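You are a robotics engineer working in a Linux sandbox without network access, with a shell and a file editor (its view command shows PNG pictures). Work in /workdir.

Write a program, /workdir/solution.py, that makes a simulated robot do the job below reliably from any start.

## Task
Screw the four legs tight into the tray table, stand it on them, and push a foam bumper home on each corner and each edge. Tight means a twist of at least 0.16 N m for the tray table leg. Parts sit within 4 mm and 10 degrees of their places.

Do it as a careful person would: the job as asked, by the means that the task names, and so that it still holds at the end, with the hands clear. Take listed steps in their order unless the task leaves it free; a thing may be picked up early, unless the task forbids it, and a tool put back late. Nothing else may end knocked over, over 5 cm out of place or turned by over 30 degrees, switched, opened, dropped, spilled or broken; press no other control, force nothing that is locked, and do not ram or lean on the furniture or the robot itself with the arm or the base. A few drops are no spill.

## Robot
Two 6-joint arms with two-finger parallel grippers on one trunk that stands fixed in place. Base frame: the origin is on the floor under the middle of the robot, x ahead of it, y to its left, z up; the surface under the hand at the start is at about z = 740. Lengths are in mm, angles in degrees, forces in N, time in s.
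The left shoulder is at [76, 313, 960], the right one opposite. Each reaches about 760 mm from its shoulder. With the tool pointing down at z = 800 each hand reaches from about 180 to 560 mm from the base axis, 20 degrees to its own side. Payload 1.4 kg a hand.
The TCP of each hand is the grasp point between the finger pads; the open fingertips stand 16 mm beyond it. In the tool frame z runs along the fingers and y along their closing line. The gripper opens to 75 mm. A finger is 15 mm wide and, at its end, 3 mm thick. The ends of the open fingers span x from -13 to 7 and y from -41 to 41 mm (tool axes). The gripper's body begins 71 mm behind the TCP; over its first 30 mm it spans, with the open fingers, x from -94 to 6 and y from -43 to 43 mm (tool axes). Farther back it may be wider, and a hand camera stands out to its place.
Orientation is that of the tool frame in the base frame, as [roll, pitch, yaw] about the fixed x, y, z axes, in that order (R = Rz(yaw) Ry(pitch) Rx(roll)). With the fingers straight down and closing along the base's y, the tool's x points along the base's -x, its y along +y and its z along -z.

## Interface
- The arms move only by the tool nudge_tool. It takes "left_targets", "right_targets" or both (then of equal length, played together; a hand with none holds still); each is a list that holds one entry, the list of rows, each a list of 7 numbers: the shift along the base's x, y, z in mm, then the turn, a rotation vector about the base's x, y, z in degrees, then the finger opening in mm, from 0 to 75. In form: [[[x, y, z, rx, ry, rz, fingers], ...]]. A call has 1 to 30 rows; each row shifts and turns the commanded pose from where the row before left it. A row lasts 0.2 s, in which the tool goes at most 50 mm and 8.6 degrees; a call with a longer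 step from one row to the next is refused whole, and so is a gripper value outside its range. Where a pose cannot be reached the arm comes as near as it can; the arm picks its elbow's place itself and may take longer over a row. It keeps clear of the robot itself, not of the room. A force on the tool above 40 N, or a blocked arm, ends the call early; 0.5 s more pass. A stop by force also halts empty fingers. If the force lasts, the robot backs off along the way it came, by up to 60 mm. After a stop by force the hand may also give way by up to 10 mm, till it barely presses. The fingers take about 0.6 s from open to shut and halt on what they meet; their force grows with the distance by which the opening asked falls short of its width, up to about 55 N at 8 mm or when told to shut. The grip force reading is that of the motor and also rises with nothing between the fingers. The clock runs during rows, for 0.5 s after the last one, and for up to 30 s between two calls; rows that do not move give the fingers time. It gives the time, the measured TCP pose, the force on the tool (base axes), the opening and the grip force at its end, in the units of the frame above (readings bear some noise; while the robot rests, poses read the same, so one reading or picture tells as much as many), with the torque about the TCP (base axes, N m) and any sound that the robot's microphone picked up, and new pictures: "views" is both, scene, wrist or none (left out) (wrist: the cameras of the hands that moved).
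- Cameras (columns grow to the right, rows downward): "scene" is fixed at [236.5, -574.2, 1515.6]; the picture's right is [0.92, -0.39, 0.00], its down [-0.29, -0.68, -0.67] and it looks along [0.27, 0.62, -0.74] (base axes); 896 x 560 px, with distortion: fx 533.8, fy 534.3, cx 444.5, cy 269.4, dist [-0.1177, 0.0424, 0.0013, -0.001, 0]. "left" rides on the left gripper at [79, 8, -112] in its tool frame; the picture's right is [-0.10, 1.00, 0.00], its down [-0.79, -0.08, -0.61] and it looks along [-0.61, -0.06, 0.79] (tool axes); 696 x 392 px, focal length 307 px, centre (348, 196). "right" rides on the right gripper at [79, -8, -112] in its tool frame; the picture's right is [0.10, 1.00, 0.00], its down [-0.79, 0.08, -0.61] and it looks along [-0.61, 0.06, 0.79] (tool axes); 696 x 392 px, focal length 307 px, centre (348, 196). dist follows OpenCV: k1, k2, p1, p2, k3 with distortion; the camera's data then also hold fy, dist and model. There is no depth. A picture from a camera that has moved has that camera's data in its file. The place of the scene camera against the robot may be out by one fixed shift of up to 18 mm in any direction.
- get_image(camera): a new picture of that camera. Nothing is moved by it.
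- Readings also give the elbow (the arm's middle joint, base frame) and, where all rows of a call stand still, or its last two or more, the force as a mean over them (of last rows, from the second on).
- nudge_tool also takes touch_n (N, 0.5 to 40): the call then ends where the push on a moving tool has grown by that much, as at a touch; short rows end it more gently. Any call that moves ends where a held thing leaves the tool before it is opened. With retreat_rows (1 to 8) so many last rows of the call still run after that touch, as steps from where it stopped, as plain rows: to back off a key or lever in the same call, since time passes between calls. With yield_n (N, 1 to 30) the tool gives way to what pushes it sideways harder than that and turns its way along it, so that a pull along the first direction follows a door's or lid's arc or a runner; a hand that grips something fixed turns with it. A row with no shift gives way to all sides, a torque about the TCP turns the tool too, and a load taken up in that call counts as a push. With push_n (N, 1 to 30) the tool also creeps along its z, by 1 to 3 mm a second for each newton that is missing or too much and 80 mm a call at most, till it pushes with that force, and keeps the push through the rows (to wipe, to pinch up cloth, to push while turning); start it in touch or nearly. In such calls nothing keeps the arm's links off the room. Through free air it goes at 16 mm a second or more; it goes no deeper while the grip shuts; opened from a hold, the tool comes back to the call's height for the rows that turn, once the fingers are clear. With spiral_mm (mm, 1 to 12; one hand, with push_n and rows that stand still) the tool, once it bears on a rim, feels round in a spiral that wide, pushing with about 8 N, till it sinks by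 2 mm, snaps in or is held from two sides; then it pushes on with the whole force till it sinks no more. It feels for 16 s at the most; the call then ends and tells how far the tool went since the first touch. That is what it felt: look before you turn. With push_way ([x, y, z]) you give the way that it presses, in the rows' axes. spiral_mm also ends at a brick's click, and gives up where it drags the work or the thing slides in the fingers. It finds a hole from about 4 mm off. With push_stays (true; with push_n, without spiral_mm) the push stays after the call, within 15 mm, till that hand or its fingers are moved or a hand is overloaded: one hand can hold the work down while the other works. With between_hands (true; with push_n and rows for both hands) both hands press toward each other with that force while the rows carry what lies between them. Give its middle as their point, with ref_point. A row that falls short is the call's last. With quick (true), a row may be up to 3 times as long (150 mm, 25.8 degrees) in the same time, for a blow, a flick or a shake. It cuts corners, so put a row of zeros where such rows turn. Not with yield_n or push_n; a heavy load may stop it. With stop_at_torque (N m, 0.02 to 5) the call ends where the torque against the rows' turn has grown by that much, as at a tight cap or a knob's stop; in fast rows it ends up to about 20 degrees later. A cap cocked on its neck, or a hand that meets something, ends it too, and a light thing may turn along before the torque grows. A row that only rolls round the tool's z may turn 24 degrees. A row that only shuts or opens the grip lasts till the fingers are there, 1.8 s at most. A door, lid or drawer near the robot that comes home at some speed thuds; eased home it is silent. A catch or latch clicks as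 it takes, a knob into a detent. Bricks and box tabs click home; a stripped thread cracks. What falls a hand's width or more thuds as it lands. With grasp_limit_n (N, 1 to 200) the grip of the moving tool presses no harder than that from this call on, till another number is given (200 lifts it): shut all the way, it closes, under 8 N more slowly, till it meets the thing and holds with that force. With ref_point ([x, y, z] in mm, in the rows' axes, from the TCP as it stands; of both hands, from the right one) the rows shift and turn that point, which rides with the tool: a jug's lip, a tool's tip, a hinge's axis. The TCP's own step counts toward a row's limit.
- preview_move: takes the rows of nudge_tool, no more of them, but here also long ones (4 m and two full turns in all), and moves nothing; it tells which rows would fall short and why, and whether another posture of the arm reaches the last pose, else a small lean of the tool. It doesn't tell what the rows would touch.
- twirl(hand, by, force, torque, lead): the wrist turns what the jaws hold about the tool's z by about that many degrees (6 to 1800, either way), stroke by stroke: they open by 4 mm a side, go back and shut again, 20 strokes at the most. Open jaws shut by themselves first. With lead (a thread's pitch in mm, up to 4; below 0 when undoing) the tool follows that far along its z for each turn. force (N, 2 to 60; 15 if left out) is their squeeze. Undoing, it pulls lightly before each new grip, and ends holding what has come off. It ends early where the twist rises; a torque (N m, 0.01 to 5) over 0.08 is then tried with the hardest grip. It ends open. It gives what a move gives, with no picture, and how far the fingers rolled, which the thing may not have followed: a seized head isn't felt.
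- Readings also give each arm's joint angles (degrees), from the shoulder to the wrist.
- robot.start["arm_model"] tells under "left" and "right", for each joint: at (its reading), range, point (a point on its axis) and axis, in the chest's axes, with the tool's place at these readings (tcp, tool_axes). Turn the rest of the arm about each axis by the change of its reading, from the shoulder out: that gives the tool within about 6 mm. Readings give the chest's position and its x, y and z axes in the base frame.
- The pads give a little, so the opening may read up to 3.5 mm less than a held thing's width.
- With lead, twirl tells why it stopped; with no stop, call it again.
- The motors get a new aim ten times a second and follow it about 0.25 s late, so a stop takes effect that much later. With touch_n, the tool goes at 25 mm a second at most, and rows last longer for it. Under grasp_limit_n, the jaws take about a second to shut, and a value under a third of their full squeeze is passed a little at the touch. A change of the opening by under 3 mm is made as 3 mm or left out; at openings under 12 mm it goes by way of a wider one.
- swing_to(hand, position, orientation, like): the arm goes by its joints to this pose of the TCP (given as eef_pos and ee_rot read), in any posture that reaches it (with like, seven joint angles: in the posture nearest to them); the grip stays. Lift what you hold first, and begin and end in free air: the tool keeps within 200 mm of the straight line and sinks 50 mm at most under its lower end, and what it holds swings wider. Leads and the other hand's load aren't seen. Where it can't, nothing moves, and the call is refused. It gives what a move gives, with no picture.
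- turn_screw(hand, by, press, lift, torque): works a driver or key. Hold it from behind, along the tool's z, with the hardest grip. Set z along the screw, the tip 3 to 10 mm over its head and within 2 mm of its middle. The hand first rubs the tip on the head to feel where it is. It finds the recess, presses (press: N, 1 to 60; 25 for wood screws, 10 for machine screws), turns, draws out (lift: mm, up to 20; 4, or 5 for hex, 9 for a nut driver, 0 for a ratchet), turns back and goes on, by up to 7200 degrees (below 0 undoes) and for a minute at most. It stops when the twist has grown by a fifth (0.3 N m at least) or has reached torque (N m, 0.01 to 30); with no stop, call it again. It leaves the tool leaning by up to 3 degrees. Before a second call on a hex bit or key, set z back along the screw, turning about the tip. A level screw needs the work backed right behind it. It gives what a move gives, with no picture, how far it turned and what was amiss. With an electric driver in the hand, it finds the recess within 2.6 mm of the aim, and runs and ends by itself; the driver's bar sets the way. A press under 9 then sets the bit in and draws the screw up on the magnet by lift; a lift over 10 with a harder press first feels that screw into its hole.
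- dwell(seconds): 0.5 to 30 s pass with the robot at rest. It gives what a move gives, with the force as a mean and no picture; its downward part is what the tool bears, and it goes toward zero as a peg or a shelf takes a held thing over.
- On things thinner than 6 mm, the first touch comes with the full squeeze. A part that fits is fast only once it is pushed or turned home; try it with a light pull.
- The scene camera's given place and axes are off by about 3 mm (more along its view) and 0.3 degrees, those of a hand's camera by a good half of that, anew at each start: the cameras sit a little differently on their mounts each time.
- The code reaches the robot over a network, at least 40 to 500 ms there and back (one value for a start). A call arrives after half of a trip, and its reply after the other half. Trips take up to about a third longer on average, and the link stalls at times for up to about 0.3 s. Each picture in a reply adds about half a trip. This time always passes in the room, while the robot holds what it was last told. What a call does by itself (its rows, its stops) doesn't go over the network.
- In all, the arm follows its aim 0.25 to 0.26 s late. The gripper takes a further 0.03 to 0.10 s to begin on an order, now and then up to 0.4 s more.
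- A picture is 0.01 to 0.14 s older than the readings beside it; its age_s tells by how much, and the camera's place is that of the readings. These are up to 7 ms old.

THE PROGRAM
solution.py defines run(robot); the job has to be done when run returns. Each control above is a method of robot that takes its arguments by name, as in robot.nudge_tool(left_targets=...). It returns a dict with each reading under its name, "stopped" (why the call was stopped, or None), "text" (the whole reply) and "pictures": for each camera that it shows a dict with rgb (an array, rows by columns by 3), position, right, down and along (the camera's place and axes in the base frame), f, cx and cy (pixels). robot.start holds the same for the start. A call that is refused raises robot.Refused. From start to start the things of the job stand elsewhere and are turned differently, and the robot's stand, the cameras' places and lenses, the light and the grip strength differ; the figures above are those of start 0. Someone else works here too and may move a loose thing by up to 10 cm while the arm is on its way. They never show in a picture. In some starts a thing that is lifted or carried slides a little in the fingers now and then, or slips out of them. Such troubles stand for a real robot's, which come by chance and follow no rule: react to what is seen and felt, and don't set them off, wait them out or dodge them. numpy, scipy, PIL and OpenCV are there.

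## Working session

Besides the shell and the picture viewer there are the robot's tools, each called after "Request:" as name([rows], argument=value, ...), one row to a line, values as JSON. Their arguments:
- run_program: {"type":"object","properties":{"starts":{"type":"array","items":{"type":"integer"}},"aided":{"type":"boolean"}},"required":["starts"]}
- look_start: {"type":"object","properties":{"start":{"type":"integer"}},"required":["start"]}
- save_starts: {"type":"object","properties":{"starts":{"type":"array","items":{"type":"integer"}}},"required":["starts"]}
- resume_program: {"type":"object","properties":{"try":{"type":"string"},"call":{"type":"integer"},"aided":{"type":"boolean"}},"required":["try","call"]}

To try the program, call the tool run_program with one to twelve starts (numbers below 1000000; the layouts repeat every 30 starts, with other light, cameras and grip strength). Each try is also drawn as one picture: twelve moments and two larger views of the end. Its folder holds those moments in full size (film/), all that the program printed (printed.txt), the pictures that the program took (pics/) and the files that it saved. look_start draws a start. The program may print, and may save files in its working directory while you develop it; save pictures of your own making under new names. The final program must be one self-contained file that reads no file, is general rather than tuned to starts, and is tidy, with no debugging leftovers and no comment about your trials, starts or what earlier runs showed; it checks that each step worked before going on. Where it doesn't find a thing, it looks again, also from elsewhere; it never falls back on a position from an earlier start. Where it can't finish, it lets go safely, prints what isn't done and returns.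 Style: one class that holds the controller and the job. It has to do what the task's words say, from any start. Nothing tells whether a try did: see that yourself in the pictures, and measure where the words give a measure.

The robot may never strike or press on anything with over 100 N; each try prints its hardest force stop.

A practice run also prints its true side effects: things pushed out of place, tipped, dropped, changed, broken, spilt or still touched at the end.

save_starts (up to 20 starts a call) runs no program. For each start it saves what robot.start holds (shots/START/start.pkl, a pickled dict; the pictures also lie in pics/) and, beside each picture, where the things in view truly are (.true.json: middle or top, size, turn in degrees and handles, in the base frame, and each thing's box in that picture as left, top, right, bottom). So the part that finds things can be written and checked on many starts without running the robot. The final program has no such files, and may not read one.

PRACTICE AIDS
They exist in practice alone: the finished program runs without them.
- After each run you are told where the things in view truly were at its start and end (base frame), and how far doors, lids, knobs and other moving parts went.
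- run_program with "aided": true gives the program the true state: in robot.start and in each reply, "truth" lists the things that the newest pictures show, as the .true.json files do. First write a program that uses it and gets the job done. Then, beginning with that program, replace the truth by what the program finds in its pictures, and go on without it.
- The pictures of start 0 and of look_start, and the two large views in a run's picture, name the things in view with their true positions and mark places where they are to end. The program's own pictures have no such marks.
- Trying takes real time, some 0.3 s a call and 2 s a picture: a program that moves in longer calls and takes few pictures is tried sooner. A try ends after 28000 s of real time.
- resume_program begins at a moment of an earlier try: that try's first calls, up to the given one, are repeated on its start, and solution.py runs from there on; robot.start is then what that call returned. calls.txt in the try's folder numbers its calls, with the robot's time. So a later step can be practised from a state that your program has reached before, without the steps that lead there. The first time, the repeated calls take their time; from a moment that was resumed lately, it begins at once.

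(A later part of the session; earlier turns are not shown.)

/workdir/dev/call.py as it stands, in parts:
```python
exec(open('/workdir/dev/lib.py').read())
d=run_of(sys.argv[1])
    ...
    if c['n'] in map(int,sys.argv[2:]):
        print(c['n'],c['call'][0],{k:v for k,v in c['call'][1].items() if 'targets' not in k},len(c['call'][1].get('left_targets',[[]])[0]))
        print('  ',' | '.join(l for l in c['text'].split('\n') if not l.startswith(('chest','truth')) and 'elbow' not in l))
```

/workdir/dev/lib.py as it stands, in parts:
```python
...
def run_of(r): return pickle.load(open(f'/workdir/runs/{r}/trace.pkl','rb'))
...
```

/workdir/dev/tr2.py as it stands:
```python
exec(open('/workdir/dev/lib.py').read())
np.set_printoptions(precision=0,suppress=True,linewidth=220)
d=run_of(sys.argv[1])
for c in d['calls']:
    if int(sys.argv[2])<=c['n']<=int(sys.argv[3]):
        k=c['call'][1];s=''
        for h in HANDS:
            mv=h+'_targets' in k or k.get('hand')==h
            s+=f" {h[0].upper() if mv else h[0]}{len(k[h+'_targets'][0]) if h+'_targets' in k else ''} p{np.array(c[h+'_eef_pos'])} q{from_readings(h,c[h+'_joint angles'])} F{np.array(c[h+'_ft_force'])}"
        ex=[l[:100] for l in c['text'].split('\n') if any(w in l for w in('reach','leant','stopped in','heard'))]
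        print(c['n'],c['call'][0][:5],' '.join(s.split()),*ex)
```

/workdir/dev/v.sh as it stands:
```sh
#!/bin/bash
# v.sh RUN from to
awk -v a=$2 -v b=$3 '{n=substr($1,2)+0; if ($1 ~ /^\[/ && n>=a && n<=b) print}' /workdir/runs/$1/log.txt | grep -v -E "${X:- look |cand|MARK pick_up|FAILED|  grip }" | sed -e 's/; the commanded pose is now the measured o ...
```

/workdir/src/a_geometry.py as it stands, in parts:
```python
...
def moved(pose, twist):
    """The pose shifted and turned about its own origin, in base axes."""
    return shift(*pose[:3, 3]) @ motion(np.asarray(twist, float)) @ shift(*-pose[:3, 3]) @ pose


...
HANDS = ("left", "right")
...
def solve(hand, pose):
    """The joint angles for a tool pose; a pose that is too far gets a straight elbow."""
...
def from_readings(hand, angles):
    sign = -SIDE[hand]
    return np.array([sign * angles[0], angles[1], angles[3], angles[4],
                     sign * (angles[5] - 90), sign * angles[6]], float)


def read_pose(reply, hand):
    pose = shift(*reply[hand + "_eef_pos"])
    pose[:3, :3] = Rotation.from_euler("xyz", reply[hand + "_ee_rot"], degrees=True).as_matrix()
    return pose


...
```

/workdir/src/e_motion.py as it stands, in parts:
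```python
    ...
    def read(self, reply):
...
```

```bash
cd /workdir; W=200 X='look|search|cand|plan |MARK (pick_up|let_go|set_down|push_home|fit_bumper|entry)|FAILED|  grip | off |entered| miss|slot' dev/v.sh 054_start12 250 900 | head -70
```

```text
[250 710] MARK set_on_stud left leg 3 1
[258 728] bore [ 3.2 1.8 17.1] ([423.0, 251.0, 839.0], -107.0, 0)
[259 731] bore [ 0.8 -1.2 8.2] ([421.0, 248.0, 830.0], -107.0, 0)
[260 732] bore [ 0.9 -0.7 7.7] ([421.0, 248.0, 830.0], -107.0, 0)
[260 732] MARK screw_in left leg 3
[262 738] twist -0.03 lag [ 0.2 -1.2 1.1 -1.5 0.4 -0.3] ([421.0, 248.0, 830.0], 72.0, 0)
[264 749] twist 0.0 lag [ 0.2 -1.4 0.7 -0.9 0.7 -0.2] ([420.0, 248.0, 829.0], -149.0, 0)
[266 760] twist 0.03 lag [ 0.2 -1.3 0.8 -1.1 0.6 -0.2] ([420.0, 248.0, 828.0], -11.0, 0)
[268 771] twist 0.0 lag [ 0.1 -1.3 0.6 -0.7 0.6 -0.6] ([421.0, 248.0, 827.0], 128.0, 0)
[270 782] twist -0.03 lag [ 0.2 -1.5 0.9 -1. 0.8 -0.3] ([421.0, 248.0, 826.0], -93.0, 0)
[272 794] twist -0.03 lag [ 0.2 -1.2 0.6 -0.8 0.7 -0.3] ([420.0, 248.0, 826.0], 47.0, 0)
[274 803] twist 0.01 lag [-0.4 -1.2 0.4 -0.4 0. -0.1] ([420.0, 248.0, 825.0], -79.0, 0)
[275 805] twist 0.17 lag [-0.5 -1.2 0.5 -0.5 0.2 1.1] ([420.0, 248.0, 825.0], -89.0, 0)
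[276 806] twist 0.23 lag [-0.6 -1.1 0.6 -0.6 -0.9 1.6] ([420.0, 248.0, 825.0], -93.0, 0)
[277 808] twist 0.26 lag [-0.6 -1.6 1.1 -1. -0.8 2.2] ([420.0, 248.0, 825.0], -97.0, 0)
[278 809] twist 0.36 lag [-0.5 -1.6 1. -0.9 -0.7 2.3] ([420.0, 248.0, 825.0], -102.0, 0)
[279 811] MARK tip_onto_edge 
[290 842] carry left p [469.3 258.1 964.8] q [-10.8 -3.9 121.6 6.6 -10.8 -8. ] lag [-0.4 -3. -0.6 -6.1 -0.7 -0.3] F [3.8, 0.8, -4.0] [0.06, 0.17, -0.05] w 28.9
[290 842] carry right p [478.4 21.7 963.5] q [ 48.9 25. 107.1 -20.2 46.8 17.1] lag [ 0.5 -3.5 -0.2 -5.4 2.2 -0.8] F [3.5, 1.8, -3.8] [0.01, 0.2, 0.09] w 28.9
[291 843] table [531.2 141.9 864.1] 65.24743202335523 {'try': (([-1.5, -0.2, -1.6]), -89.0, 65)} (array([489.3, -21. , 756.8]), np.float64(10.761724665013276))
[292 845] carry left p [467.3 258.8 950.8] q [-10.4 -2.8 124. 4.4 -10.5 -8.2] lag [-0.2 1.1 0.7 -1.7 -0.9 0.7] F [0.5, -1.0, 2.7] [-0.07, 0.29, 0.03] w 28.5
[292 845] carry right p [477.9 21.4 950.4] q [ 48.6 26.4 108.5 -22.3 46.4 16.9] lag [-0.2 1.5 0.5 -1.2 -0.3 0.5] F [-1.6, -0.7, 2.2] [-0.19, 0.19, -0.03] w 28.9
[294 851] tip left p [407.1 254.4 944.8] q [-12.3 -11. 128.1 16.6 -9.9 -10.4] lag [-0.1 -0.3 1.8 2.9 0.4 -0.6] F [0.9, -0.5, 3.8] [0.12, -0.17, 0.06] w 29.2
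[294 851] tip right p [418.5 21.5 945.9] q [ 53.4 19.4 109. 0.2 46. 30.5] lag [ 0.4 -0.3 1.6 3.3 -2. 0.5] F [0.4, 1.2, 3.0] [0.06, -0.17, 0.08] w 29.2
[295 852] table [494.4 139.9 860.3] 80.32312044040209 {'try': (([-0. , 0. , -0.3]), -89.0, 81)} (array([475.5, 302.4, 746.2]), np.float64(0.1527619630103345))
[296 855] tip left p [357.6 254.5 923.8] q [-14.2 -16.2 133.8 22.9 -9.9 -12.9] lag [-0.1 -0.3 1.1 1.4 1.1 -0.1] F [0.0, 0.2, 2.4] [0.07, -0.15, 0.09] w 29.2
[296 855] tip right p [369.5 19.2 926.5] q [ 57. 17.2 109.1 15.2 43.8 41.3] lag [ 0.3 -0.6 1.6 1.3 -1.8 0.8] F [-1.6, 1.0, 2.5] [0.03, -0.16, -0.08] w 29.6
[297 855] table [462.9 139.6 860.5] 95.70804231547292 {'try': (([-0.6, 1. , -0.3]), -89.0, 96)} (array([473.6, -22.9, 745.3]), np.float64(-0.7068151206137827))
[298 858] tip left p [334.3 255.2 909.3] q [-14.9 -17.5 136.5 25.5 -9.4 -14.2] lag [-0.4 -0.7 1.1 0.4 0.7 -0.2] F [4.0, 0.1, 0.5] [0.02, 0.09, 0.07] w 28.9
[298 858] tip right p [346.5 19.2 912.5] q [ 58.4 17.1 109.3 20.8 40.8 45.4] lag [ 0.4 1.7 1. 1.4 -0.8 1.4] F [-1.2, -1.9, 5.1] [0.03, -0.07, 0.18] w 29.6
[299 859] table [447.2 139.5 858.1] 103.53124762537678 {'try': (([-0. , 1. , -0.7]), -89.0, 104)} (array([473.5, -22.8, 745. ]), np.float64(-0.96734781134694))
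[305 871] MARK tip_onto_feet 
[310 881] table [446.6 141.4 859.1] 104.16068409099182 {'try': (([-0.7, 2.8, 0.2]), -89.0, 104)} (array([467.6, 304.6, 746.3]), np.float64(0.3048470081321284))
[311 888] carry left p [319.9 131.6 936.7] q [-68.5 4.3 138.4 4.5 -68.5 31.3] lag [ 0.3 0.9 0.1 -3.7 -3.3 2.2] F [-4.3, 1.0, 1.7] [-0.2, 0.56, -0.1] w 12.1
[312 889] table [414.5 132.8 899.3] 157.805105215705 {'try': (([-3.1, 7.5, -4.1]), -92.0, 159)} (array([436.8, 248.6, 740.8]), np.float64(-5.222538128895394))
[314 896] STOPPED stopped in row 3 (left hand): the arm was blocked (arm near the robot's body)
[316 898] MISHAP a move was stopped: stopped in row 3 (left hand): the arm was blocked (arm near the robot's body) ['next_step', 'tip_onto_feet', 'release', 'glide', 'drive']
[319 902] fitting 3 [473.6 298.3] corner bumper 3 left 3.3 at [ 4. 37.8 6.3] [ 0. -0.1 -1. ] q [ -4. 36. 74. 64. -9. -94.] hold [345. 151. 906.]
[337 949] pushing corner bumper 3 3 left 2.1 at [-6.1 -6.1 6.3] [-0.1 -0.1 -1. ] slant 0.0 q [ -0. 36. 75. 58. -7. -45.] hold [368. 120. 905.]
[342 961] rim [(1, 585)] [-27.1 -7.5 0.3 0.4 -0.9 0.8] ('true', ([-27.1, -8.7, 0. ]), 1, 91, [370.0, 122.0], -92.0)
[343 963] settle left 0.42 calls 0
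[344 969] SOUND heard: snap
[344 969] pushed [-13.9 -3.8 0.1 -13. -12.5 0. ] left p [490.2 295.4 886.7] q [ 0.1 37.3 74.1 58.3 -6.9 -45. ] lag [ 0. 0.3 -0.4 -0.6 -1. 0.6] F [-0.2, -0.4, 0.2] [-0.03, 0.01, 0.0] w 28.1
[347 974] pushing corner bumper 1 2 None
[347 974] fitting 2 [474. -41.3] None
[347 974] fitting 0 [251.4 293.8] corner bumper 4 left 2.9 at [37. 4. 5.6] [ 0. 0. -1.] q [-32. -18. 138. 54. -2. 59.] hold [361. 116. 905.]
[381 1064] MISHAP the corner bumper 4 didn't go onto the rim ['next_step', 'next_bumper_step', 'fit_bumper']
[389 1082] fitting 2 [476.5 -38.9] corner bumper 1 left 5.6 at [40.9 4. 6.7] [-0.5 0. -0.9] q [-32. 51. 51. 55. 23. 51.] hold [294. 18. 906.]
[409 1140] pushing corner bumper 1 2 right 4.5 at [-6.9 -6.9 6.8] [-0.1 -0.3 -1. ] slant 0.05 q [30. 46. 61. 62. 12. 71.] hold [345. 103. 904.]
[416 1159] rim [(1, 175), (1, 184), (1, 211)] [ -7.9 -27.6 0.4 0.4 -1.2 0.2] ('true', ([ -8.1, -29.7, 0. ]), -1, 91, [365.0, 121.0], -90.0)
[418 1164] settle right 0.82 calls 1
[419 1170] SOUND heard: snap
[419 1170] pushed [-13.8 4. -0.7 -12.9 12.5 -0.8] right p [482.5 -48.3 884.7] q [29.1 46.4 60.4 62.7 12.1 72.4] lag [-0.2 -2.1 -0.7 -1. 0.8 -0.6] F [-0.1, 0.0, -1.7] [0.01, 0.0, -0.03] w 28.1
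[422 1175] fitting 0 [245.7 292. ] corner bumper 4 left 3.0 at [37. 4. 5.6] [ 0. 0. -1.] q [-33. -19. 139. 55. -2. 57.] hold [370. 122. 905.]
[447 1240] pushing corner bumper 4 0 left 3.3 at [-10.8 -10.8 6.6] [ 0.4 -0. -0.9] slant 0.02 q [ 6. -17. 138. 57. 19. 51.] hold [368. 118. 907.]
[450 1245] rim [(1, 790)] [ -9.5 -28.2 0.1 0.5 -0.9 -6.4] ('true', ([-11. , -25.7, 0. ]), -7, 91, [358.0, 116.0], -88.0)
[451 1247] settle left 0.28 calls 0
[452 1252] STOPPED stopped in row 19 (right hand): the arm was blocked
[452 1252] SOUND heard: snap
[454 1253] pushed [ 13.7 -4.3 -0.3 13.2 -12.3 -0.4] left p [223.8 293.6 894.3] q [ 6. -17.8 137.8 56.3 20.3 52.5] lag [-0.1 0. 0. -0.3 0.1 -0. ] F [-1.6, 3.0, 5.0] [-0.1, -0.07, 0.0] w 28.5
[457 1258] pushing corner bumper 2 1 None
[457 1258] fitting 1 [238.4 -45.7] None
[466 1286] pushing corner bumper 2 1 None
[466 1286] pushing corner bumper 2 1 None
[466 1286] pushing corner bumper 2 1 None
[466 1286] fitting 1 [238.5 -45.7] corner bumper 2 right 3.1 at [34.2 4. 6.8] [ 0.4 0. -0.9] q [ 49. 6. 119. 41. 17. 46.] hold [354. 142. 905.]
[483 1332] pushing corner bumper 2 1 right 2.0 at [-8.7 -8.7 6.7] [ 0.4 0.4 -0.9] slant 0.0 q [ 54. -7. 134. 23. 4. 6.] hold [357. 142. 905.]
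[485 1336] rim [(0, 775), (1, 1137)] [-12.7 -28.9 0.2 1. -0.3 -15.8] ('true', ([-13.4, -27. , 0. ]), -16, 91, [359.0, 116.0], -88.0)
[486 1340] settle right 0.4 calls 0
[487 1346] SOUND heard: snap
```

```bash
cd /workdir; W=200 X='look|search|cand|plan |MARK (pick_up|let_go|push_home|fit_bumper|entry)|FAILED|  grip | off |entered| miss|slot|pushed' dev/v.sh 054_start16 250 900 | head -70
```

```text
[250 710] twist 0.27 lag [-1. -1.9 1.5 -1.9 1.5 1.8] ([427.0, 30.0, 825.0], 82.0, 0)
[251 711] twist 0.3 lag [-1. -2.1 1.8 -2.1 1.4 2.1] ([428.0, 30.0, 825.0], 78.0, 0)
[252 712] twist 0.31 lag [-1. -2. 1.7 -1.9 1.5 2.1] ([428.0, 30.0, 825.0], 75.0, 0)
[253 714] twist 0.28 lag [-1. -2. 1.7 -1.8 1.5 1.9] ([428.0, 29.0, 825.0], 74.0, 0)
[254 715] twist 0.18 lag [-0.8 -1.7 1.2 -1.2 1.5 1.5] ([428.0, 29.0, 825.0], 74.0, 0)
[255 717] twist 0.27 lag [-0.8 -2.1 1.9 -1.5 1.5 2.1] ([428.0, 29.0, 825.0], 74.0, 0)
[256 718] twist 0.36 lag [-0.8 -1.7 1.2 -0.9 1.4 2.3] ([428.0, 29.0, 825.0], 72.0, 0)
[260 725] MARK stand_up leg 3 left
[265 737] MARK set_down left
[271 751] MARK stand_up leg 3 left
[276 763] MARK set_down left
[278 767] STOPPED stopped in row 1 (left hand): the held thing left the tool
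[280 768] MISHAP a move was stopped: stopped in row 1 (left hand): the held thing left the tool ['stand_up', 'set_down', 'travel', 'follow', 'drive']
[282 770] MARK find leg 3
[292 798] MARK find corner bumper 3
[298 812] MARK find corner bumper 4
[306 838] MARK stand_up leg 3 left
[312 850] STOPPED stopped in row 6 (left hand): the held thing left the tool
[314 852] MISHAP a move was stopped: stopped in row 6 (left hand): the held thing left the tool ['next_leg_step', 'stand_up', 'pick_up', 'glide', 'drive']
[316 853] MARK find leg 3
[322 866] MARK stand_up leg 3 left
[327 876] MARK set_down left
[331 887] MARK set_on_stud left leg 3 0
[340 907] bore [ 4.7 -2.2 17.3] ([298.0, 30.0, 839.0], 111.0, 0)
[341 910] bore [-3.1 1.2 16.9] ([290.0, 33.0, 839.0], 110.0, 0)
[342 913] bore [ 1.4 0.1 17.1] ([295.0, 32.0, 839.0], 111.0, 0)
[343 915] bore [-1.4 -0.3 8.2] ([293.0, 31.0, 830.0], 110.0, 0)
[344 917] bore [-0.9 -1.6 8.3] ([293.0, 31.0, 830.0], 110.0, 0)
[344 917] MARK screw_in left leg 3
[346 922] twist 0.0 lag [ 0.2 -0.7 1. -1.2 0.4 -0.1] ([293.0, 31.0, 830.0], -70.0, 0)
[348 933] twist -0.05 lag [ 0.2 -1.1 0.9 -0.8 0.4 -0.2] ([293.0, 31.0, 829.0], 70.0, 0)
[350 945] twist -0.03 lag [ 0.3 -1.4 1.2 -1.1 0.6 0.2] ([293.0, 31.0, 828.0], -149.0, 0)
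[352 956] twist 0.0 lag [ 0.5 -1.3 0.9 -0.9 0.6 0.3] ([293.0, 32.0, 827.0], -10.0, 0)
[354 967] twist 0.06 lag [ 0.2 -1.3 0.8 -0.7 0.8 0.2] ([293.0, 32.0, 826.0], 129.0, 0)
[356 978] twist 0.0 lag [ 0.4 -1.3 1.1 -1. 0.9 0.6] ([293.0, 32.0, 826.0], -92.0, 0)
[358 987] twist 0.06 lag [-0.4 -1.1 0.9 -1.1 0.3 0.4] ([292.0, 32.0, 825.0], 143.0, 0)
[359 989] twist 0.13 lag [-0.5 -1.1 0.9 -1. 0.4 1.3] ([292.0, 32.0, 825.0], 133.0, 0)
[360 990] twist 0.22 lag [-0.5 -0.9 1. -1.1 -0.6 1.8] ([292.0, 32.0, 825.0], 128.0, 0)
[361 992] twist 0.25 lag [-0.4 -1.1 1.2 -1.2 -0.4 2.3] ([292.0, 32.0, 825.0], 124.0, 0)
[362 993] twist 0.23 lag [-0.4 -1.1 0.9 -0.8 0.6 1.9] ([292.0, 32.0, 825.0], 122.0, 0)
[363 994] twist 0.24 lag [-0.4 -1. 1.2 -0.9 -0.6 2.4] ([292.0, 32.0, 825.0], 121.0, 0)
[364 996] twist 0.27 lag [-0.4 -1.1 0.9 -0.7 -0.6 2.5] ([292.0, 32.0, 825.0], 117.0, 0)
[365 997] twist 0.32 lag [-0.4 -1.2 1.2 -0.9 -0.6 2.7] ([292.0, 32.0, 825.0], 114.0, 0)
[366 998] twist 0.37 lag [-0.4 -1. 0.8 -0.4 -0.6 3. ] ([292.0, 32.0, 825.0], 110.0, 0)
[367 1000] MARK tip_onto_edge 
[377 1030] carry left p [383.5 32.5 968.1] q [-55.7 0.9 124. 0.5 -45.5 -31.5] lag [-0.6 -2.9 -0.4 -4.9 -2.5 -0.2] F [2.6, -2.4, -3.7] [0.23, 0.25, 0.14] w 28.6
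[377 1030] carry right p [ 380.6 -207.5 968.1] q [ 27.4 -23. 133.7 14.9 22.3 17.9] lag [ 0.3 -2.7 -0.1 -6.6 0.6 1.7] F [1.5, 1.1, -4.1] [-0.35, 0.2, -0.04] w 28.9
[378 1031] table [439.8 -89.5 871. ] 66.9553847590424 {'try': (([-1.5, 0.1, -0.9]), -90.0, 67)} (array([400.4, 72.2, 760.9]), np.float64(14.910555196487849))
[379 1033] carry left p [383.6 26.4 952.4] q [-55.5 3. 126.3 -3.9 -44.4 -30.6] lag [ 0.2 1. 1.1 -0.6 -0.3 -0.6] F [1.7, -2.4, 2.1] [0.44, 0.19, 0.24] w 28.9
[379 1033] carry right p [ 378.4 -207.1 950.3] q [ 27.2 -21.8 136.9 12.6 22.7 18.6] lag [-0. 0.8 1.1 -2.5 0.4 -0.9] F [-2.0, -2.2, 2.3] [0.37, 0.13, 0.25] w 28.9
[381 1038] tip left p [326.9 27.2 944.6] q [-63.1 -1.1 126.4 12.5 -45.5 -43.5] lag [-0.3 -0.3 1.9 2.3 2.4 -1. ] F [0.1, -1.8, 4.9] [0.15, -0.12, 0.18] w 29.2
[381 1038] tip right p [ 322.9 -206.1 944. ] q [ 30.5 -25.5 134.6 30.4 19.4 25.3] lag [ 0.4 0.7 0.4 2.4 -1.1 0.4] F [-0.5, -1.0, 3.6] [-0.04, -0.14, -0.09] w 29.4
[382 1039] table [403.6 -91.8 859.1] 80.79247182952271 {'try': (([-0.4, -0.7, -1.6]), -91.0, 80)} (array([394. , 71.4, 744.7]), np.float64(-1.2703845027361922))
[383 1042] tip left p [275.8 30.6 923.3] q [-70. -1.2 126.7 25. -44.5 -56.3] lag [-0. 1.5 1.3 0.6 1.6 -0.2] F [-3.5, -0.7, 6.2] [0.06, -0.13, 0.25] w 29.4
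[383 1042] tip right p [ 271.1 -204.6 926.3] q [ 33.6 -26.1 135.5 41.9 15.4 31.4] lag [-0. 1.3 1.6 -0.1 -0.7 -0.3] F [-1.4, -1.2, 6.4] [-0.01, -0.08, -0.01] w 29.4
[384 1043] table [369.8 -90.3 860. ] 97.40363471885631 {'try': (([-0.4, 0.2, -1.1]), -91.0, 97)} (array([385.6, 72.1, 745.1]), np.float64(-0.8567065273217622))
[385 1045] tip left p [255.4 30.7 910.6] q [-72.6 -0.4 127.1 28.7 -42.8 -61.4] lag [-0.1 1.3 1.1 0.8 1. -0.4] F [-0.7, -0.4, 5.5] [0.13, -0.14, 0.08] w 29.4
[385 1045] tip right p [ 251.7 -204.3 914.9] q [ 34. -25. 136.6 44.8 12.6 33. ] lag [ 0.7 0.9 1.2 -0. -0.1 0.5] F [-0.3, -1.2, 3.5] [-0.02, -0.05, -0.07] w 29.4
[386 1046] table [355.4 -90.1 858.2] 104.31809770711551 {'try': (([-0.8, 0. , -0.8]), -91.0, 104)} (array([384.8, 72. , 745.6]), np.float64(-0.3730858211821442))
[392 1057] MARK tip_onto_feet 
[397 1067] table [356.2 -88.9 857.7] 104.08038493539277 {'try': (([-0. , 1.2, -1.2]), -91.0, 104)} (array([385. , 72.7, 744.3]), np.float64(-1.709003268187871))
[398 1074] carry left p [311.1 -82.2 938.5] q [-78.3 25.9 111.1 -6.4 -56.9 45.2] lag [ 0.3 0.8 0.9 -2.6 -3.7 1. ] F [-1.6, 0.2, -1.0] [0.12, 0.26, -0.05] w 11.9
[399 1075] table [404. -84.1 903.1] 158.53489001417313 {'try': (([ 0.5, 2.8, -0.3]), -90.0, 159)} (array([431.6, 32.7, 746.3]), np.float64(0.3211368795148246))
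[404 1088] fitting 1 [465.1 77.7] corner bumper 3 left 2.9 at [38.8 4. 6.7] [-0.3 0. -1. ] q [-28. 26. 91. 46. -4. -27.] hold [343. -89. 902.]
[420 1129] pushing corner bumper 3 1 left 1.7 at [-5.9 -5.9 5.6] [ 0. 0. -1.] slant 0.0 q [-22. 46. 61. 70. 3. -67.] hold [346. -91. 905.]
[422 1134] rim [(1, 706), (1, 706), (1, 670)] [ -3.4 -29.7 0.2 1.4 0.3 -4.2] ('true', ([ -5. , -28.7, 0. ]), -5, 91, [347.0, -85.0], -90.0)
[423 1136] settle left 0.43 calls 0
[424 1143] SOUND heard: snap
[427 1148] fitting 0 [ 460.9 -252.9] None
[427 1148] fitting 2 [235.9 80.5] corner bumper 1 left 3.0 at [37. 4. 5.6] [ 0. 0. -1.] q [-65. 14. 108. 54. 4. 25.] hold [362. -68. 903.]
```

```bash
cd /workdir; cat > dev/w.sh <<'E'
#!/bin/bash
# w.sh RUN from to : only plans and troubles
awk -v a=$2 -v b=$3 '{n=substr($1,2)+0; if ($1 ~ /^\[/ && n>=a && n<=b) print}' /workdir/runs/$1/log.txt | grep -E "${G:-MISHAP|STOPPED|fitting.*left|fitting.*right|pushing.*hold|SOUND|MARK (find|rake|tip|shift|set_down|end)}" | sed -e 's/ (the readings are from after the stop)//; s/a move was stopped: //; s/array//; s/  */ /g; s/ bumper//; s/ at \[[^]]*\] \[[^]]*\]//' | cut -c1-${W:-140}
E
chmod +x dev/w.sh; dev/w.sh 054_start12 487 900; echo; dev/w.sh 054_start16 427 900
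```

```text
[487 1346] SOUND heard: snap
[490 1350] fitting 0 [236.3 114. ] long 1 left 3.7 q [-53. -16. 138. 32. 6. 18.] hold [327. 12. 903.]
[514 1417] pushing long 1 0 left 1.9 slant 0.0 q [-82. -1. 135. 39. -24. 96.] hold [331. 11. 905.]
[520 1436] pushing long 1 0 left 3.8 slant 0.15 q [-28. -12. 137. 58. 6. 85.] hold [331. 10. 905.]
[527 1459] pushing long 1 0 left 1.6 slant 0.0 q [-67. -21. 147. 25. -33. -61.] hold [286. 48. 904.]
[534 1486] SOUND heard: snap
[542 1501] MARK set_down right
[548 1518] fitting 1 [466. 124.2] long 2 left 3.2 q [-26. 45. 60. 68. 6. 75.] hold [346. 21. 903.]
[568 1570] MISHAP the arm didn't follow ['next_bumper_step', 'fit_bumper', 'release', 'glide', 'drive']
[571 1574] pushing long 2 1 left 2.8 slant 0.05 q [-23. 38. 76. 40. 7. -25.] hold [365. 17. 904.]
[582 1615] MISHAP the long 2 has come off the rim ['next_step', 'next_bumper_step', 'push_home', 'find_on_rim']
[585 1621] MARK find long 2
[605 1678] MARK find short 2
[615 1704] STOPPED stopped in row 1 (left hand): the arm was blocked; the commanded pose is now the measured one
[625 1728] MISHAP the short 2 was not found ['next_step', 'find']
[627 1731] MARK find short 2
[646 1788] MISHAP the short 2 was not found ['next_step', 'find']
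[648 1792] MARK find short 2
[665 1837] MISHAP the short 2 was not found ['next_step', 'find']
[676 1864] MARK set_down right
[680 1875] fitting 1 [468.1 124.7] long 2 left 3.0 q [-26. 47. 56. 66. 4. 47.] hold [376. 88. 902.]
[702 1941] MISHAP the arm didn't follow ['next_step', 'next_bumper_step', 'fit_bumper', 'glide', 'drive']
[707 1947] MARK set_down left
[714 1969] MARK end

[427 1148] fitting 2 [235.9 80.5] corner 1 left 3.0 q [-65. 14. 108. 54. 4. 25.] hold [362. -68. 903.]
[447 1196] pushing corner 1 2 left 2.3 slant 0.0 q [-62. -17. 140. 26. -13. -16.] hold [365. -70. 904.]
[452 1210] SOUND heard: snap
[461 1226] MARK set_down left
[465 1239] fitting 0 [ 457.7 -251.7] corner 2 right 2.7 q [ 5. 19. 101. 45. 2. 5.] hold [335. -94. 902.]
[484 1286] pushing corner 2 0 right 1.9 slant 0.0 q [ 2. 31. 83. 58. 1. 48.] hold [331. -97. 904.]
[493 1301] pushing corner 2 0 right 1.9 slant 0.0 q [-0. 37. 76. 64. -5. 44.] hold [334. -95. 906.]
[498 1317] SOUND heard: snap
[507 1339] MARK set_down left
[518 1372] MARK set_down right
[526 1387] MARK set_down right
[534 1402] MARK set_down right
[543 1416] MARK set_down right
[551 1434] MARK set_down right
[559 1449] MARK set_down right
[567 1467] MARK set_down right
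[575 1481] MARK set_down right
[584 1500] MARK set_down right
[592 1515] MARK set_down right
[600 1530] MARK set_down right
[608 1548] MARK set_down right
[616 1566] MARK set_down right
[625 1581] MARK set_down right
[633 1596] MARK set_down right
[641 1610] MARK set_down right
[649 1625] MARK set_down right
[657 1640] MARK set_down right
[666 1655] MARK set_down right
[674 1669] MARK set_down right
[682 1683] MARK set_down right
[688 1693] MARK end
```

```bash
cd /workdir; W=150 X='look|search|cand|MARK|grip' dev/v.sh 054_start16 499 545 | head -30; echo; python3 dev/tr2.py 054_start12 562 569 | cut -c1-260; ls runs/054_start16 | head -20
```

```text
[501 1322] fitting 3 [ 227.3 -246.7] None
[501 1322] plan corner bumper 4 left 6.0 slant 0 at [37. 4. 5.6] to [283.7 14.3 904.9] [-0. 0. 1.]
[512 1354] pushing corner bumper 4 3 None
[512 1354] pushing corner bumper 4 3 None
[512 1354] pushing corner bumper 4 3 None
[512 1354] pushing corner bumper 4 3 None
[512 1354] pushing corner bumper 4 3 None
[512 1354] fitting 3 [ 227.3 -246.7] None
[512 1354] plan corner bumper 4 right 5.6 slant 8 at [ 4. 36.2 6.3] to [ 298.9 -129.3 905.3] [-0. 0. 1.]
[521 1378] pushing corner bumper 4 3 None
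[521 1378] pushing corner bumper 4 3 None
[521 1378] pushing corner bumper 4 3 None
[521 1378] fitting 3 [ 227.5 -247.1] None
[521 1378] plan corner bumper 4 right 5.6 slant 0 at [ 4. 37. 5.6] to [ 305.1 -170. 906. ] [-0. 0. 1.]
[529 1392] pushing corner bumper 4 3 None
[529 1392] pushing corner bumper 4 3 None
[529 1392] pushing corner bumper 4 3 None
[529 1392] fitting 3 [ 227.9 -247.5] None
[529 1392] plan corner bumper 4 right 5.6 slant 0 at [ 4. 37. 5.6] to [ 299.4 -163. 906. ] [0. 0. 1.]
[538 1407] pushing corner bumper 4 3 None
[538 1407] pushing corner bumper 4 3 None
[538 1407] pushing corner bumper 4 3 None
[538 1407] fitting 3 [ 227.9 -247.7] None
[538 1407] plan corner bumper 4 right 5.6 slant 0 at [ 4. 37. 5.6] to [ 279.3 -117.8 906. ] [0. 0. 1.]

562 nudge L1 p[507. 118. 906.] q[-26. 39. 69. 56. 1. 61.] F[-1. 1. -0.] R1 p[350. 17. 901.] q[ 50. 12. 118. 18. 21. 92.] F[-2. -3. 15.]
563 nudge L22 p[511. 119. 897.] q[-25. 44. 62. 64. 5. 76.] F[-0. 2. 2.] r p[350. 17. 901.] q[ 50. 12. 118. 18. 21. 92.] F[-3. -3. 14.]
564 nudge L24 p[508. 113. 895.] q[-26. 52. 48. 76. 6. 77.] F[-2. 10. -1.] r p[350. 17. 901.] q[ 50. 12. 118. 19. 21. 92.] F[-2. -4. 14.]
565 nudge L1 p[508. 113. 895.] q[-26. 52. 48. 76. 6. 77.] F[-1. 9. -0.] R1 p[350. 17. 901.] q[ 50. 12. 118. 19. 21. 92.] F[-2. -3. 15.]
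566 nudge L4 p[510. 118. 896.] q[-25. 52. 49. 76. 5. 78.] F[ 3. -1. 3.] r p[350. 17. 901.] q[ 50. 12. 118. 19. 21. 92.] F[-1. -3. 15.]
567 nudge L7 p[572. 100. 950.] q[-24. 55. 32. 74. 5. 78.] F[-6. 2. -4.] r p[350. 18. 901.] q[ 50. 12. 118. 19. 21. 92.] F[-3. -2. 15.]
568 swing L p[576. 98. 946.] q[-24. 56. 31. 74. 5. 78.] F[ 0. -1. -0.] r p[350. 18. 901.] q[ 50. 12. 118. 19. 21. 92.] F[-2. -3. 15.]
569 swing L p[579. 97. 951.] q[-24. 56. 31. 73. 5. 78.] F[-4. 2. -1.] r p[350. 18. 901.] q[ 50. 12. 118. 19. 21. 92.] F[-2. -3. 15.]
calls.txt
film
film.png
log.txt
pics
printed.txt
solution.py
trace.pkl
```

```bash
cd /workdir; cat dev/call.py; python3 - <<'E'
exec(open('/workdir/dev/lib.py').read())
np.set_printoptions(precision=1,suppress=True,linewidth=200)
d=run_of('054_start12')
for c in d['calls']:
    if c['n'] in (566,567):
        k=c['call'][1]; print(np.array(k['left_targets'][0])); print(c['text'][:300].replace('\n',' | '))
E
grep -n "def joints_for" -A16 src/d_estimate.py
```

```text
exec(open('/workdir/dev/lib.py').read())
d=run_of(sys.argv[1])
for c in d['calls']:
    if c['n'] in map(int,sys.argv[2:]):
        print(c['n'],c['call'][0],{k:v for k,v in c['call'][1].items() if 'targets' not in k},len(c['call'][1].get('left_targets',[[]])[0]))
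        print('  ',' | '.join(l for l in c['text'].split('\n') if not l.startswith(('chest','truth')) and 'elbow' not in l))
[[12.8 17.1  9.2  2.1 -3.5 -0.7  0. ]
 [ 6.7 18.4  0.5  3.2 -1.1  1.3  0. ]
 [ 3.1  9.2  0.5  1.6 -0.5  0.6  0. ]
 [ 0.   0.   0.   0.   0.   0.   0. ]]
time: 1567.0 | left_eef_pos: [509.7, 117.6, 895.9] | left_ee_rot: [177.6, 5.9, 76.6] | left_ft_force: [2.7, -0.7, 3.1] | left_ft_torque: [-0.28, 0.02, -0.03] | left_grip_width: 29.2 | left_finger_force: 41.3 | left_joint angles: [25.3, 51.6, 0.0, 48.6, 76.2, 84.7, -77.8] | left_elbow: [264.9, 202.9, 1124.0] | right_e
[[ 0.   0.   0.   0.   0.   0.  36. ]
 [-4.5 13.2 -1.2  1.7  2.6 -0.1 36. ]
 [-2.3  4.2 10.1  0.4  0.9  0.1 36. ]
 [ 1.5  0.9 10.8 -0.  -0.1  0.1 36. ]
 [13.  -4.6  8.6 -1.3 -2.9  0.  36. ]
 [ 9.7 -3.5  6.  -1.  -2.2  0.  36. ]
 [ 4.6 -1.6  3.1 -0.5 -1.1  0.1 36. ]]
time: 1569.2 | left_eef_pos: [572.5, 100.3, 950.3] | left_ee_rot: [162.2, 8.5, 75.1] | left_ft_force: [-5.9, 2.2, -3.6] | left_ft_torque: [-0.2, -0.4, 0.04] | left_grip_width: 36.3 | left_finger_force: 0.0 | left_joint angles: [24.2, 55.1, 0.0, 32.0, 73.8, 84.9, -78.5] | left_elbow: [276.2, 203.1, 1110.9] | right_eef
40:    def joints_for(self, hand, poses, lag=0.0):
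41-        """The readings at which the tool truly has these poses."""
42-        true = solve(hand, inverse(self.footing(hand)) @ poses)
43-        return true - self.joint_error(hand, true - self.arms[hand].errors[ZERO], lag)
44-
45-    def arm_now(self, hand):
46-        arm = self.arms[hand]
47-        if arm.placed is None:
48-            frames = self.frames(hand, arm.joints, arm.lag)
49-            axes = joint_axes(frames)
50-            screws = np.c_[np.cross(frames[:6, :3, 3], axes) * RAD, axes].T
51-            arm.placed = frames, np.hstack([
52-                screws, screws * own_weight(chain(hand, arm.joints)),
53-                screws * np.clip(arm.lag / (0.8 * FRICTION), -1, 1), screws,
54-                adjoint(shift(*BASE[hand])), np.zeros((6, 6))])
55-        return arm.placed
56-
```

```bash
cd /workdir; python3 - <<'E'
exec(open('/workdir/dev/lib.py').read())
np.set_printoptions(precision=1,suppress=True,linewidth=200)
d=run_of('054_start12')
C={c['n']:c for c in d['calls']}
p=read_pose(C[566],'left')
for r in np.array(C[567]['call'][1]['left_targets'][0]):
    p=moved(p,r[:6]); print(p[:3,3],solve('left',p))
print(C[567]['text'].split('\n')[-6:] if 0 else [l for l in C[567]['text'].split('\n') if not l.startswith(('left','right','chest','truth'))])
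print(C[567]['call'][1].keys())
E
```

```text
[509.7 117.6 895.9] [-25.3  51.6  48.7  76.2   5.3  77.8]
[505.2 130.8 894.7] [-24.3  52.8  46.7  80.    4.8  79. ]
[502.9 135.  904.9] [-24.   53.5  43.3  83.9   4.8  79.2]
[504.4 135.9 915.7] [-23.8  54.4  39.   87.1   4.8  79.3]
[517.4 131.3 924.3] [-23.7  55.6  34.7  87.    4.8  79.4]
[527.1 127.8 930.3] [-23.6  56.7  31.4  86.9   4.8  79.5]
[531.7 126.2 933.4] [-23.5  57.2  29.7  86.8   4.8  79.4]
['time: 1569.2', 'stops so far: 3, the hardest at 40 N']
dict_keys(['left_targets'])
```

```bash
cd /workdir; python3 dev/tr2.py 054_start12 696 704 | cut -c1-120; grep -h "didn't follow" runs/05*/log.txt | grep -c MISHAP;  grep "didn't follow" runs/05*/log.txt | grep MISHAP | cut -c1-150; python3 - <<'E'
exec(open('/workdir/dev/lib.py').read())
np.set_printoptions(precision=1,suppress=True,linewidth=200)
d=run_of('054_start12')
C={c['n']:c for c in d['calls']}
for n in (700,701):
  if 'left_targets' in C[n]['call'][1]:
    p=read_pose(C[n-1],'left')
    for r in np.array(C[n]['call'][1]['left_targets'][0]):
        p=moved(p,r[:6])
    print(n,p[:3,3],solve('left',p))
E
ls runs/054_start12/film
```

```text
696 nudge L18 p[512. 105. 926.] q[-29. 43. 58. 64. -4. 59.] F[-2. -0. 7.] r p[381. 83. 899.] q[ 55. 22. 111. 6. -1. -94.
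697 nudge L1 p[512. 105. 926.] q[-29. 43. 58. 64. -4. 59.] F[-1. 1. 8.] R1 p[381. 83. 899.] q[ 55. 22. 111. 6. -1. -94.]
698 nudge L24 p[520. 99. 927.] q[-29. 52. 43. 72. -5. 44.] F[ 3. -2. 6.] r p[381. 83. 899.] q[ 55. 22. 111. 6. -1. -94.]
699 nudge L26 p[525. 107. 916.] q[-26. 56. 36. 77. 0. 45.] F[-2. -3. 4.] r p[381. 84. 899.] q[ 55. 22. 111. 6. -1. -94.]
700 nudge L1 p[525. 108. 916.] q[-26. 56. 36. 77. 0. 45.] F[-2. -2. 4.] R1 p[381. 84. 899.] q[ 55. 22. 111. 6. -1. -94.]
701 nudge L15 p[567. 115. 877.] q[-25. 63. 34. 69. -4. 48.] F[-25. 13. 8.] r p[393. 87. 908.] q[ 54. 22. 111. 2. 0. -94.
702 swing L p[564. 116. 880.] q[-25. 64. 31. 72. -4. 48.] F[ 2. -2. 6.] r p[386. 88. 905.] q[ 55. 22. 111. 4. -1. -94.] 
703 swing l p[569. 112. 890.] q[-25. 63. 30. 71. -4. 48.] F[ 2. -1. 7.] R p[385. 88. 907.] q[ 55. 22. 111. 4. -1. -94.] 
704 nudge l p[576. 110. 894.] q[-25. 63. 30. 69. -5. 48.] F[ 1. -1. 5.] R5 p[370. 64. 940.] q[ 55. 13. 115. 9. -1. -94.]
4
runs/054_start12/log.txt:[87 268] MISHAP a move was stopped: the arm didn't follow ['stand_up', 'pick_up', 'reach', 'glide', 'drive']
runs/054_start12/log.txt:[568 1570] MISHAP a move was stopped: the arm didn't follow ['next_bumper_step', 'fit_bumper', 'release', 'glide', 'drive']
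runs/054_start12/log.txt:[702 1941] MISHAP a move was stopped: the arm didn't follow ['next_step', 'next_bumper_step', 'fit_bumper', 'glide', 'drive']
runs/054_start7/log.txt:[393 1120] MISHAP a move was stopped: the arm didn't follow ['next_bumper_step', 'fit_bumper', 'release', 'glide', 'drive']
700 [524.8 106.8 915.7] [-26.   56.1  36.1  76.6   0.2  45.2]
701 [549.8  85.9 864.4] [-25.8  66.8  27.2  73.3   3.5  44.9]
00_0s.png
01_76s.png
02_122s.png
03_198s.png
04_312s.png
05_440s.png
06_683s.png
07_895s.png
08_1106s.png
09_1367s.png
10_1607s.png
11_1969s.png
```

```bash
cd /workdir; python3 dev/tr2.py 054_start12 85 88 | cut -c1-190; python3 - <<'E'
exec(open('/workdir/dev/lib.py').read())
np.set_printoptions(precision=1,suppress=True,linewidth=200)
for s in (0,1,2,4,5,7,8,12,16):
    d=run_of(f'054_start{s}')
    print(s,end=' ')
    for h in HANDS:
        q=np.array([from_readings(h,c[h+'_joint angles']) for c in d['calls']])
        print(h,np.sort(q[:,3])[-3:],np.sort(q[:,2])[:2],end=' ')
    print()
d=run_of('054_start12')
C={c['n']:c for c in d['calls']}
for n in (86,):
  for h in HANDS:
   if h+'_targets' in C[n]['call'][1]:
    p=read_pose(C[n-1],h)
    for r in np.array(C[n]['call'][1][h+'_targets'][0]):
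        p=moved(p,r[:6])
    print(n,p[:3,3],solve(h,p))
E
```

```text
85 nudge L1 p[617. 351. 811.] q[ -8. 75. 36. 65. -35. 98.] F[-5. 3. 1.] r p[357. -10. 935.] q[40. 45. 53. 84. 0. 42.] F[3. 3. 0.]
86 nudge L15 p[605. 364. 786.] q[ -8. 79. 37. 65. -40. 98.] F[-34. 2. 14.] r p[356. -10. 935.] q[41. 45. 53. 85. 0. 42.] F[ 2. 2. -0.]
87 swing L p[595. 362. 772.] q[ -8. 80. 37. 66. -40. 97.] F[1. 0. 2.] r p[357. -10. 934.] q[40. 45. 53. 84. 1. 42.] F[0. 1. 0.]
88 swing L p[585. 363. 753.] q[ -8. 82. 37. 67. -40. 97.] F[ 6. -1. -2.] r p[357. -10. 934.] q[40. 45. 53. 84. 1. 42.] F[ 1. -1. 1.]
0 left [80.5 80.5 80.6] [33.7 33.7] right [83.4 83.4 83.4] [45.2 45.2] 
1 left [80.6 80.9 80.9] [61.6 61.6] right [80.5 81.  81. ] [48.9 48.9] 
2 left [81.9 81.9 82.5] [46.8 46.9] right [84.7 84.7 84.8] [24.3 26.2] 
4 left [84.2 85.2 85.3] [22.4 23.5] right [80.6 80.6 80.6] [26.4 30.7] 
5 left [80.5 80.5 80.8] [25.6 31.4] right [80.9 80.9 83.2] [30.1 30.2] 
7 left [80.8 81.  82.5] [26.7 34.7] right [81.4 81.5 81.5] [23.9 24.1] 
8 left [83.7 83.9 84.7] [22.7 23. ] right [83.7 84.3 84.3] [48.5 48.5] 
12 left [81.7 81.7 81.9] [29.5 29.8] right [84.5 84.5 84.6] [28.8 28.8] 
16 left [80.8 80.9 80.9] [34.3 34.8] right [81.2 81.2 81.5] [33.  33.4] 
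86 [621.6 382.4 787.9] [ -5.4  83.   26.2  67.  -36.9  98.5]
```

```bash
cd /workdir; python3 - <<'E'
exec(open('/workdir/dev/lib.py').read())
np.set_printoptions(precision=2,suppress=True,linewidth=200)
R=[]
for s in (0,1,2,3,4,5,7,8,9,12,16,25):
    d=run_of(f'054_start{s}')
    C=d['calls']
    for a,c in zip(C,C[1:]):
        if c['call'][0].startswith('swing'):
            h=c['call'][1]['hand']; q0=from_readings(h,a[h+'_joint angles']); q1=from_readings(h,c[h+'_joint angles'])
            R.append([s,c['n'],*q0[1:4],*(q1-q0),c[h+'_eef_pos'][2]-a[h+'_eef_pos'][2],np.linalg.norm(a[h+'_ft_force']),c['time']-a['time']])
R=np.array(R); print(len(R)); print('median dq,dz',np.median(R[:,5:12],0),'dt',np.median(R[:,13]))
free=R[R[:,12]<10]
for lo,hi in ((-40,0),(0,20),(20,40),(40,60),(60,100)):
    m=(free[:,2]>=lo)&(free[:,2]<hi)
    if m.any(): print(lo,hi,m.sum(),free[m,5:12].mean(0),free[m,11].min())
print(free[np.argsort(free[:,11])[:8]])
E
grep -i -E "leaflet|side eff|pushed out|tipped" runs/054_start12/printed.txt | head -5
```

```text
432
median dq,dz [0. 0. 0. 0. 0. 0. 0.] dt 0.900000000000091
-40 0 121 [ 0.    0.01  0.   -0.01 -0.    0.   -0.06] -0.8999999999999773
0 20 81 [ 0.    0.02  0.02 -0.02 -0.    0.   -0.23] -1.5
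20 40 90 [ 0.01  0.   -0.01 -0.02  0.    0.    0.01] -1.3999999999999773
40 60 87 [-0.01  0.04 -0.04 -0.02 -0.02  0.01 -0.06] -3.8999999999999773
60 100 30 [-0.    0.19  0.14 -0.12 -0.02  0.01 -2.46] -21.199999999999932
[[ 12.   616.    78.4   33.1   14.4    0.     1.8   -0.1    0.5    0.     0.   -21.2    2.42   0.9 ]
 [ 12.    88.    80.1   37.2   66.3   -0.1    2.3   -0.2    0.8    0.    -0.1  -19.5    2.27   0.8 ]
 [ 12.   498.    70.7   29.8   57.2   -0.1    0.3    1.1   -0.4    0.    -0.1   -7.9    3.46   0.8 ]
 [  9.   181.    73.8   27.8   67.9    0.1    0.7   -0.1    0.4    0.     0.    -7.6    3.15   0.9 ]
 [ 16.   180.    75.4   33.9   41.1   -0.1    1.3   -0.9    0.2   -0.2    0.1   -6.9    4.93   0.8 ]
 [  7.   393.    64.9   24.8   75.6    0.1    1.    -0.9   -0.4    0.1    0.1   -5.     2.71   0.9 ]
 [  3.   179.    78.7   24.1   64.7    0.     0.3    0.6   -1.9    0.     0.    -4.1    2.47   0.9 ]
 [ 12.   568.    55.1   32.    73.8   -0.1    1.1   -1.1   -0.3   -0.2    0.    -3.9    7.25   0.9 ]]
```

```bash
cd /workdir; cat dev/sim.py; sed -n 1,171p src/h_turn.py | grep -n "def standing_costs" ; sed -n '/def standing_costs/,/def tip_onto_feet/p' src/h_turn.py
```

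```text
"""sim.py MAIN state...   (state: start number of /tmp/sv, or run:call) kinematic dry run without pictures"""
exec(open('/workdir/dev/lib.py').read())
VERB='-v' in sys.argv
import collections
class Fake:
    class Refused(Exception): pass
    def __init__(s,a): s.a=a
    def __getattr__(s,name):
        def call(**k):
            _REC.n+=1;_REC.t+=.6;d=collections.defaultdict(lambda:[0,0,0]);d['stopped']=None;d['text']=''
            if _REC.n>3000: raise SystemExit('too many calls')
            for h in HANDS:
                arm=s.a.arms[h];d[h+'_joint angles']=to_readings(h,arm.aim);d[h+'_grip_width']=max(arm.opening,s.a.fake_width.get(h,0) if arm.opening<1 else 0)
                for r in k.get(h+'_targets',[[]])[0]: assert max(length(np.array(r[:3]))/50,length(np.array(r[3:6]))/8.6)<=(3 if k.get('quick') else 1),r
            _REC.t+=.2*max(len(k.get(h+'_targets',[[]])[0]) for h in HANDS)
            return d
        return call
class Sim(Dev):
    def look(s,hand):
        s.pics+=1;_REC.n+=1;_REC.t+=1.1
        return {n:SimpleNamespace(pixels=300,share=1,worst=1) for n in s.things}
    def pictures(s,*hands):
        s.pics+=len(hands);_REC.n+=1;_REC.t+=1.1;return list(hands)
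    def absorb(s,view): return {n:SimpleNamespace(pixels=300,share=1,worst=1) for n in s.things}
    def survey(s): pass
    def clasp(s,hand,name,width,*a,**k):
        s.fake_width[hand]=width-1;return super().clasp(hand,name,width,*a,**k)
    def learn_friction(s,*a): pass
def sim_state(x):
    a=Sim.__new__(Sim);a.views=[];a.trace=[];a.marks={}
    if ':' in x: r,n=x.split(':');_load(a,pickle.loads(run_of(r)['marks'][int(n)]))
    else: _load(a,pickle.load(open(f'/workdir/dev/sv/sv{x}.pkl','rb')))
    a.robot=Fake(a);a.pics=0;a.fake_width={h:x.width for h,x in a.arms.items() if x.held}
    for arm in a.arms.values(): arm.size=(392,696);arm.focal=307;arm.centre=np.array([347.5,195.5])
    return a
_REC=SimpleNamespace(n=0,t=0,truth=None)
if os.path.exists('/workdir/dev/simx.py'): exec(open('/workdir/dev/simx.py').read())
if __name__=='__main__' and sys.argv[0].endswith('sim.py'):
    exec(open(f'/workdir/dev/{sys.argv[1]}.py').read())
    for x in [x for x in sys.argv[2:] if x!='-v']:
        a=sim_state(x);_REC.n=_REC.t=0;t=time.time()
        try: main(a)
        except BaseException: print(_tb.format_exc()[-900:])
        print('==',x,'calls',_REC.n,'pics',a.pics,'t',round(_REC.t),'cpu',round(time.time()-t),flush=True)
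103:    def standing_costs(self, tables):
    def standing_costs(self, tables):
        """The table should stand across and near, with room beside it to pick the bumpers up."""
        costs = (((tables[:, 0, 3] - 360) / 35) ** 2 + np.abs(tables[:, 1, 3]) / 400
                 + np.abs(wrapped(heading(tables[:, :3, 0]) - 90, 180)) / 8)
        for name in BUMPERS:
            middle = carry(inverse(tables) @ self.place(name), SHAPES[self.things[name].kind].probes).mean(1)
            room = length(np.maximum(np.abs(middle[:, :2]) - TRAY_HALF[:2], 0))
            costs += (np.maximum((54 if name in CORNERS else 76) - room, 0) / 10) ** 2
        return costs

    def plan_standing(self):
        """One hand pinches the slab's top edge, carries the table to its place and rolls it onto its feet."""
        table, board = self.across(), self.place("board")
        table = table @ spin(2, 0 if table[2, 1] < 0 else 180)
        angles = np.r_[np.full(4, self.tilt()), 115, 125, 135, 145, 152, 160, 180, 180]
        shares, lifts = np.r_[0, 0, 0, 0.25, 0.5, 0.75, 0.95, np.ones(5)], np.r_[0, 0, 40, 45, 45, 35, 15, np.zeros(5)]
        poses = shift(0, 0, lifts) @ rolling(table, self.tilt() - angles)
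        spot, angle, roll = grid((-25, 0, 25), np.arange(-50, 51, 10), (90, -90))
        pinches = shift(spot, 14 - TRAY_HALF[1], 0) @ spin(2, angle - 90) @ spin(1, -90) @ spin(2, roll)
        x, y, turn = grid(board[0, 3] + np.arange(-87, 60, 12), board[1, 3] + np.arange(-60, 81, 7),
                          wrapped(90 - heading(table[:3, 0]), 180) + np.arange(-20, 21, 10))
        wishes = self.standing_costs(shift(x, y, 0) @ spin(2, heading(table[:3, 0]) + turn))
        parts, best = self.table_parts(), None
        spheres = self.spheres_of(parts)[::2]
        for i in np.argsort(wishes)[:300]:
            if best and wishes[i] + 2 > best.cost:
                break
            turned = poses.copy()
            turned[:, :3, :3] = (spin(2, turn[i] * shares) @ poses)[:, :3, :3]
            path = carry(spin(2, turn[i]), poses[:, :3, 3] - poses[-1, :3, 3])[:, :2] + [x[i], y[i]]
            turned[:, :2, 3] = poses[0, :2, 3] + np.outer(shares, path[7] - poses[0, :2, 3])
            turned[7:, :2, 3] = path[7:]
            motions = turned @ inverse(table)
            feet = carry(inverse(board) @ turned[-1], STUDS)[:, :2]
            if ((np.abs(feet) > BOARD_HALF - 19).any()
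                    or self.clearance(placed_spheres(motions[2:], spheres), parts, floor=False).min() < 8):
                continue
            ways = motions @ (table @ pinches)[:, None]
            ways[:, -2:, :3, :3] = ways[:, -3:-2, :3, :3]
            ways[:, [0, -1]] = ways[:, [0, -1]] @ WITHDRAWING[1]
            for hand in HANDS:
                costs = self.feasible(hand, ways, wishes[i] + np.abs(spot) / 25 + (angle / 50) ** 2,
                                      GRASP_OPENING, parts, 3, 10, (parts, motions))
                if costs.min() < (best.cost if best else np.inf):
                    best = SimpleNamespace(hand=hand, way=ways[np.argmin(costs)], poses=motions @ self.place("tray"),
                                           cost=costs.min())
        return best

    def tip_onto_feet(self, plan):
```

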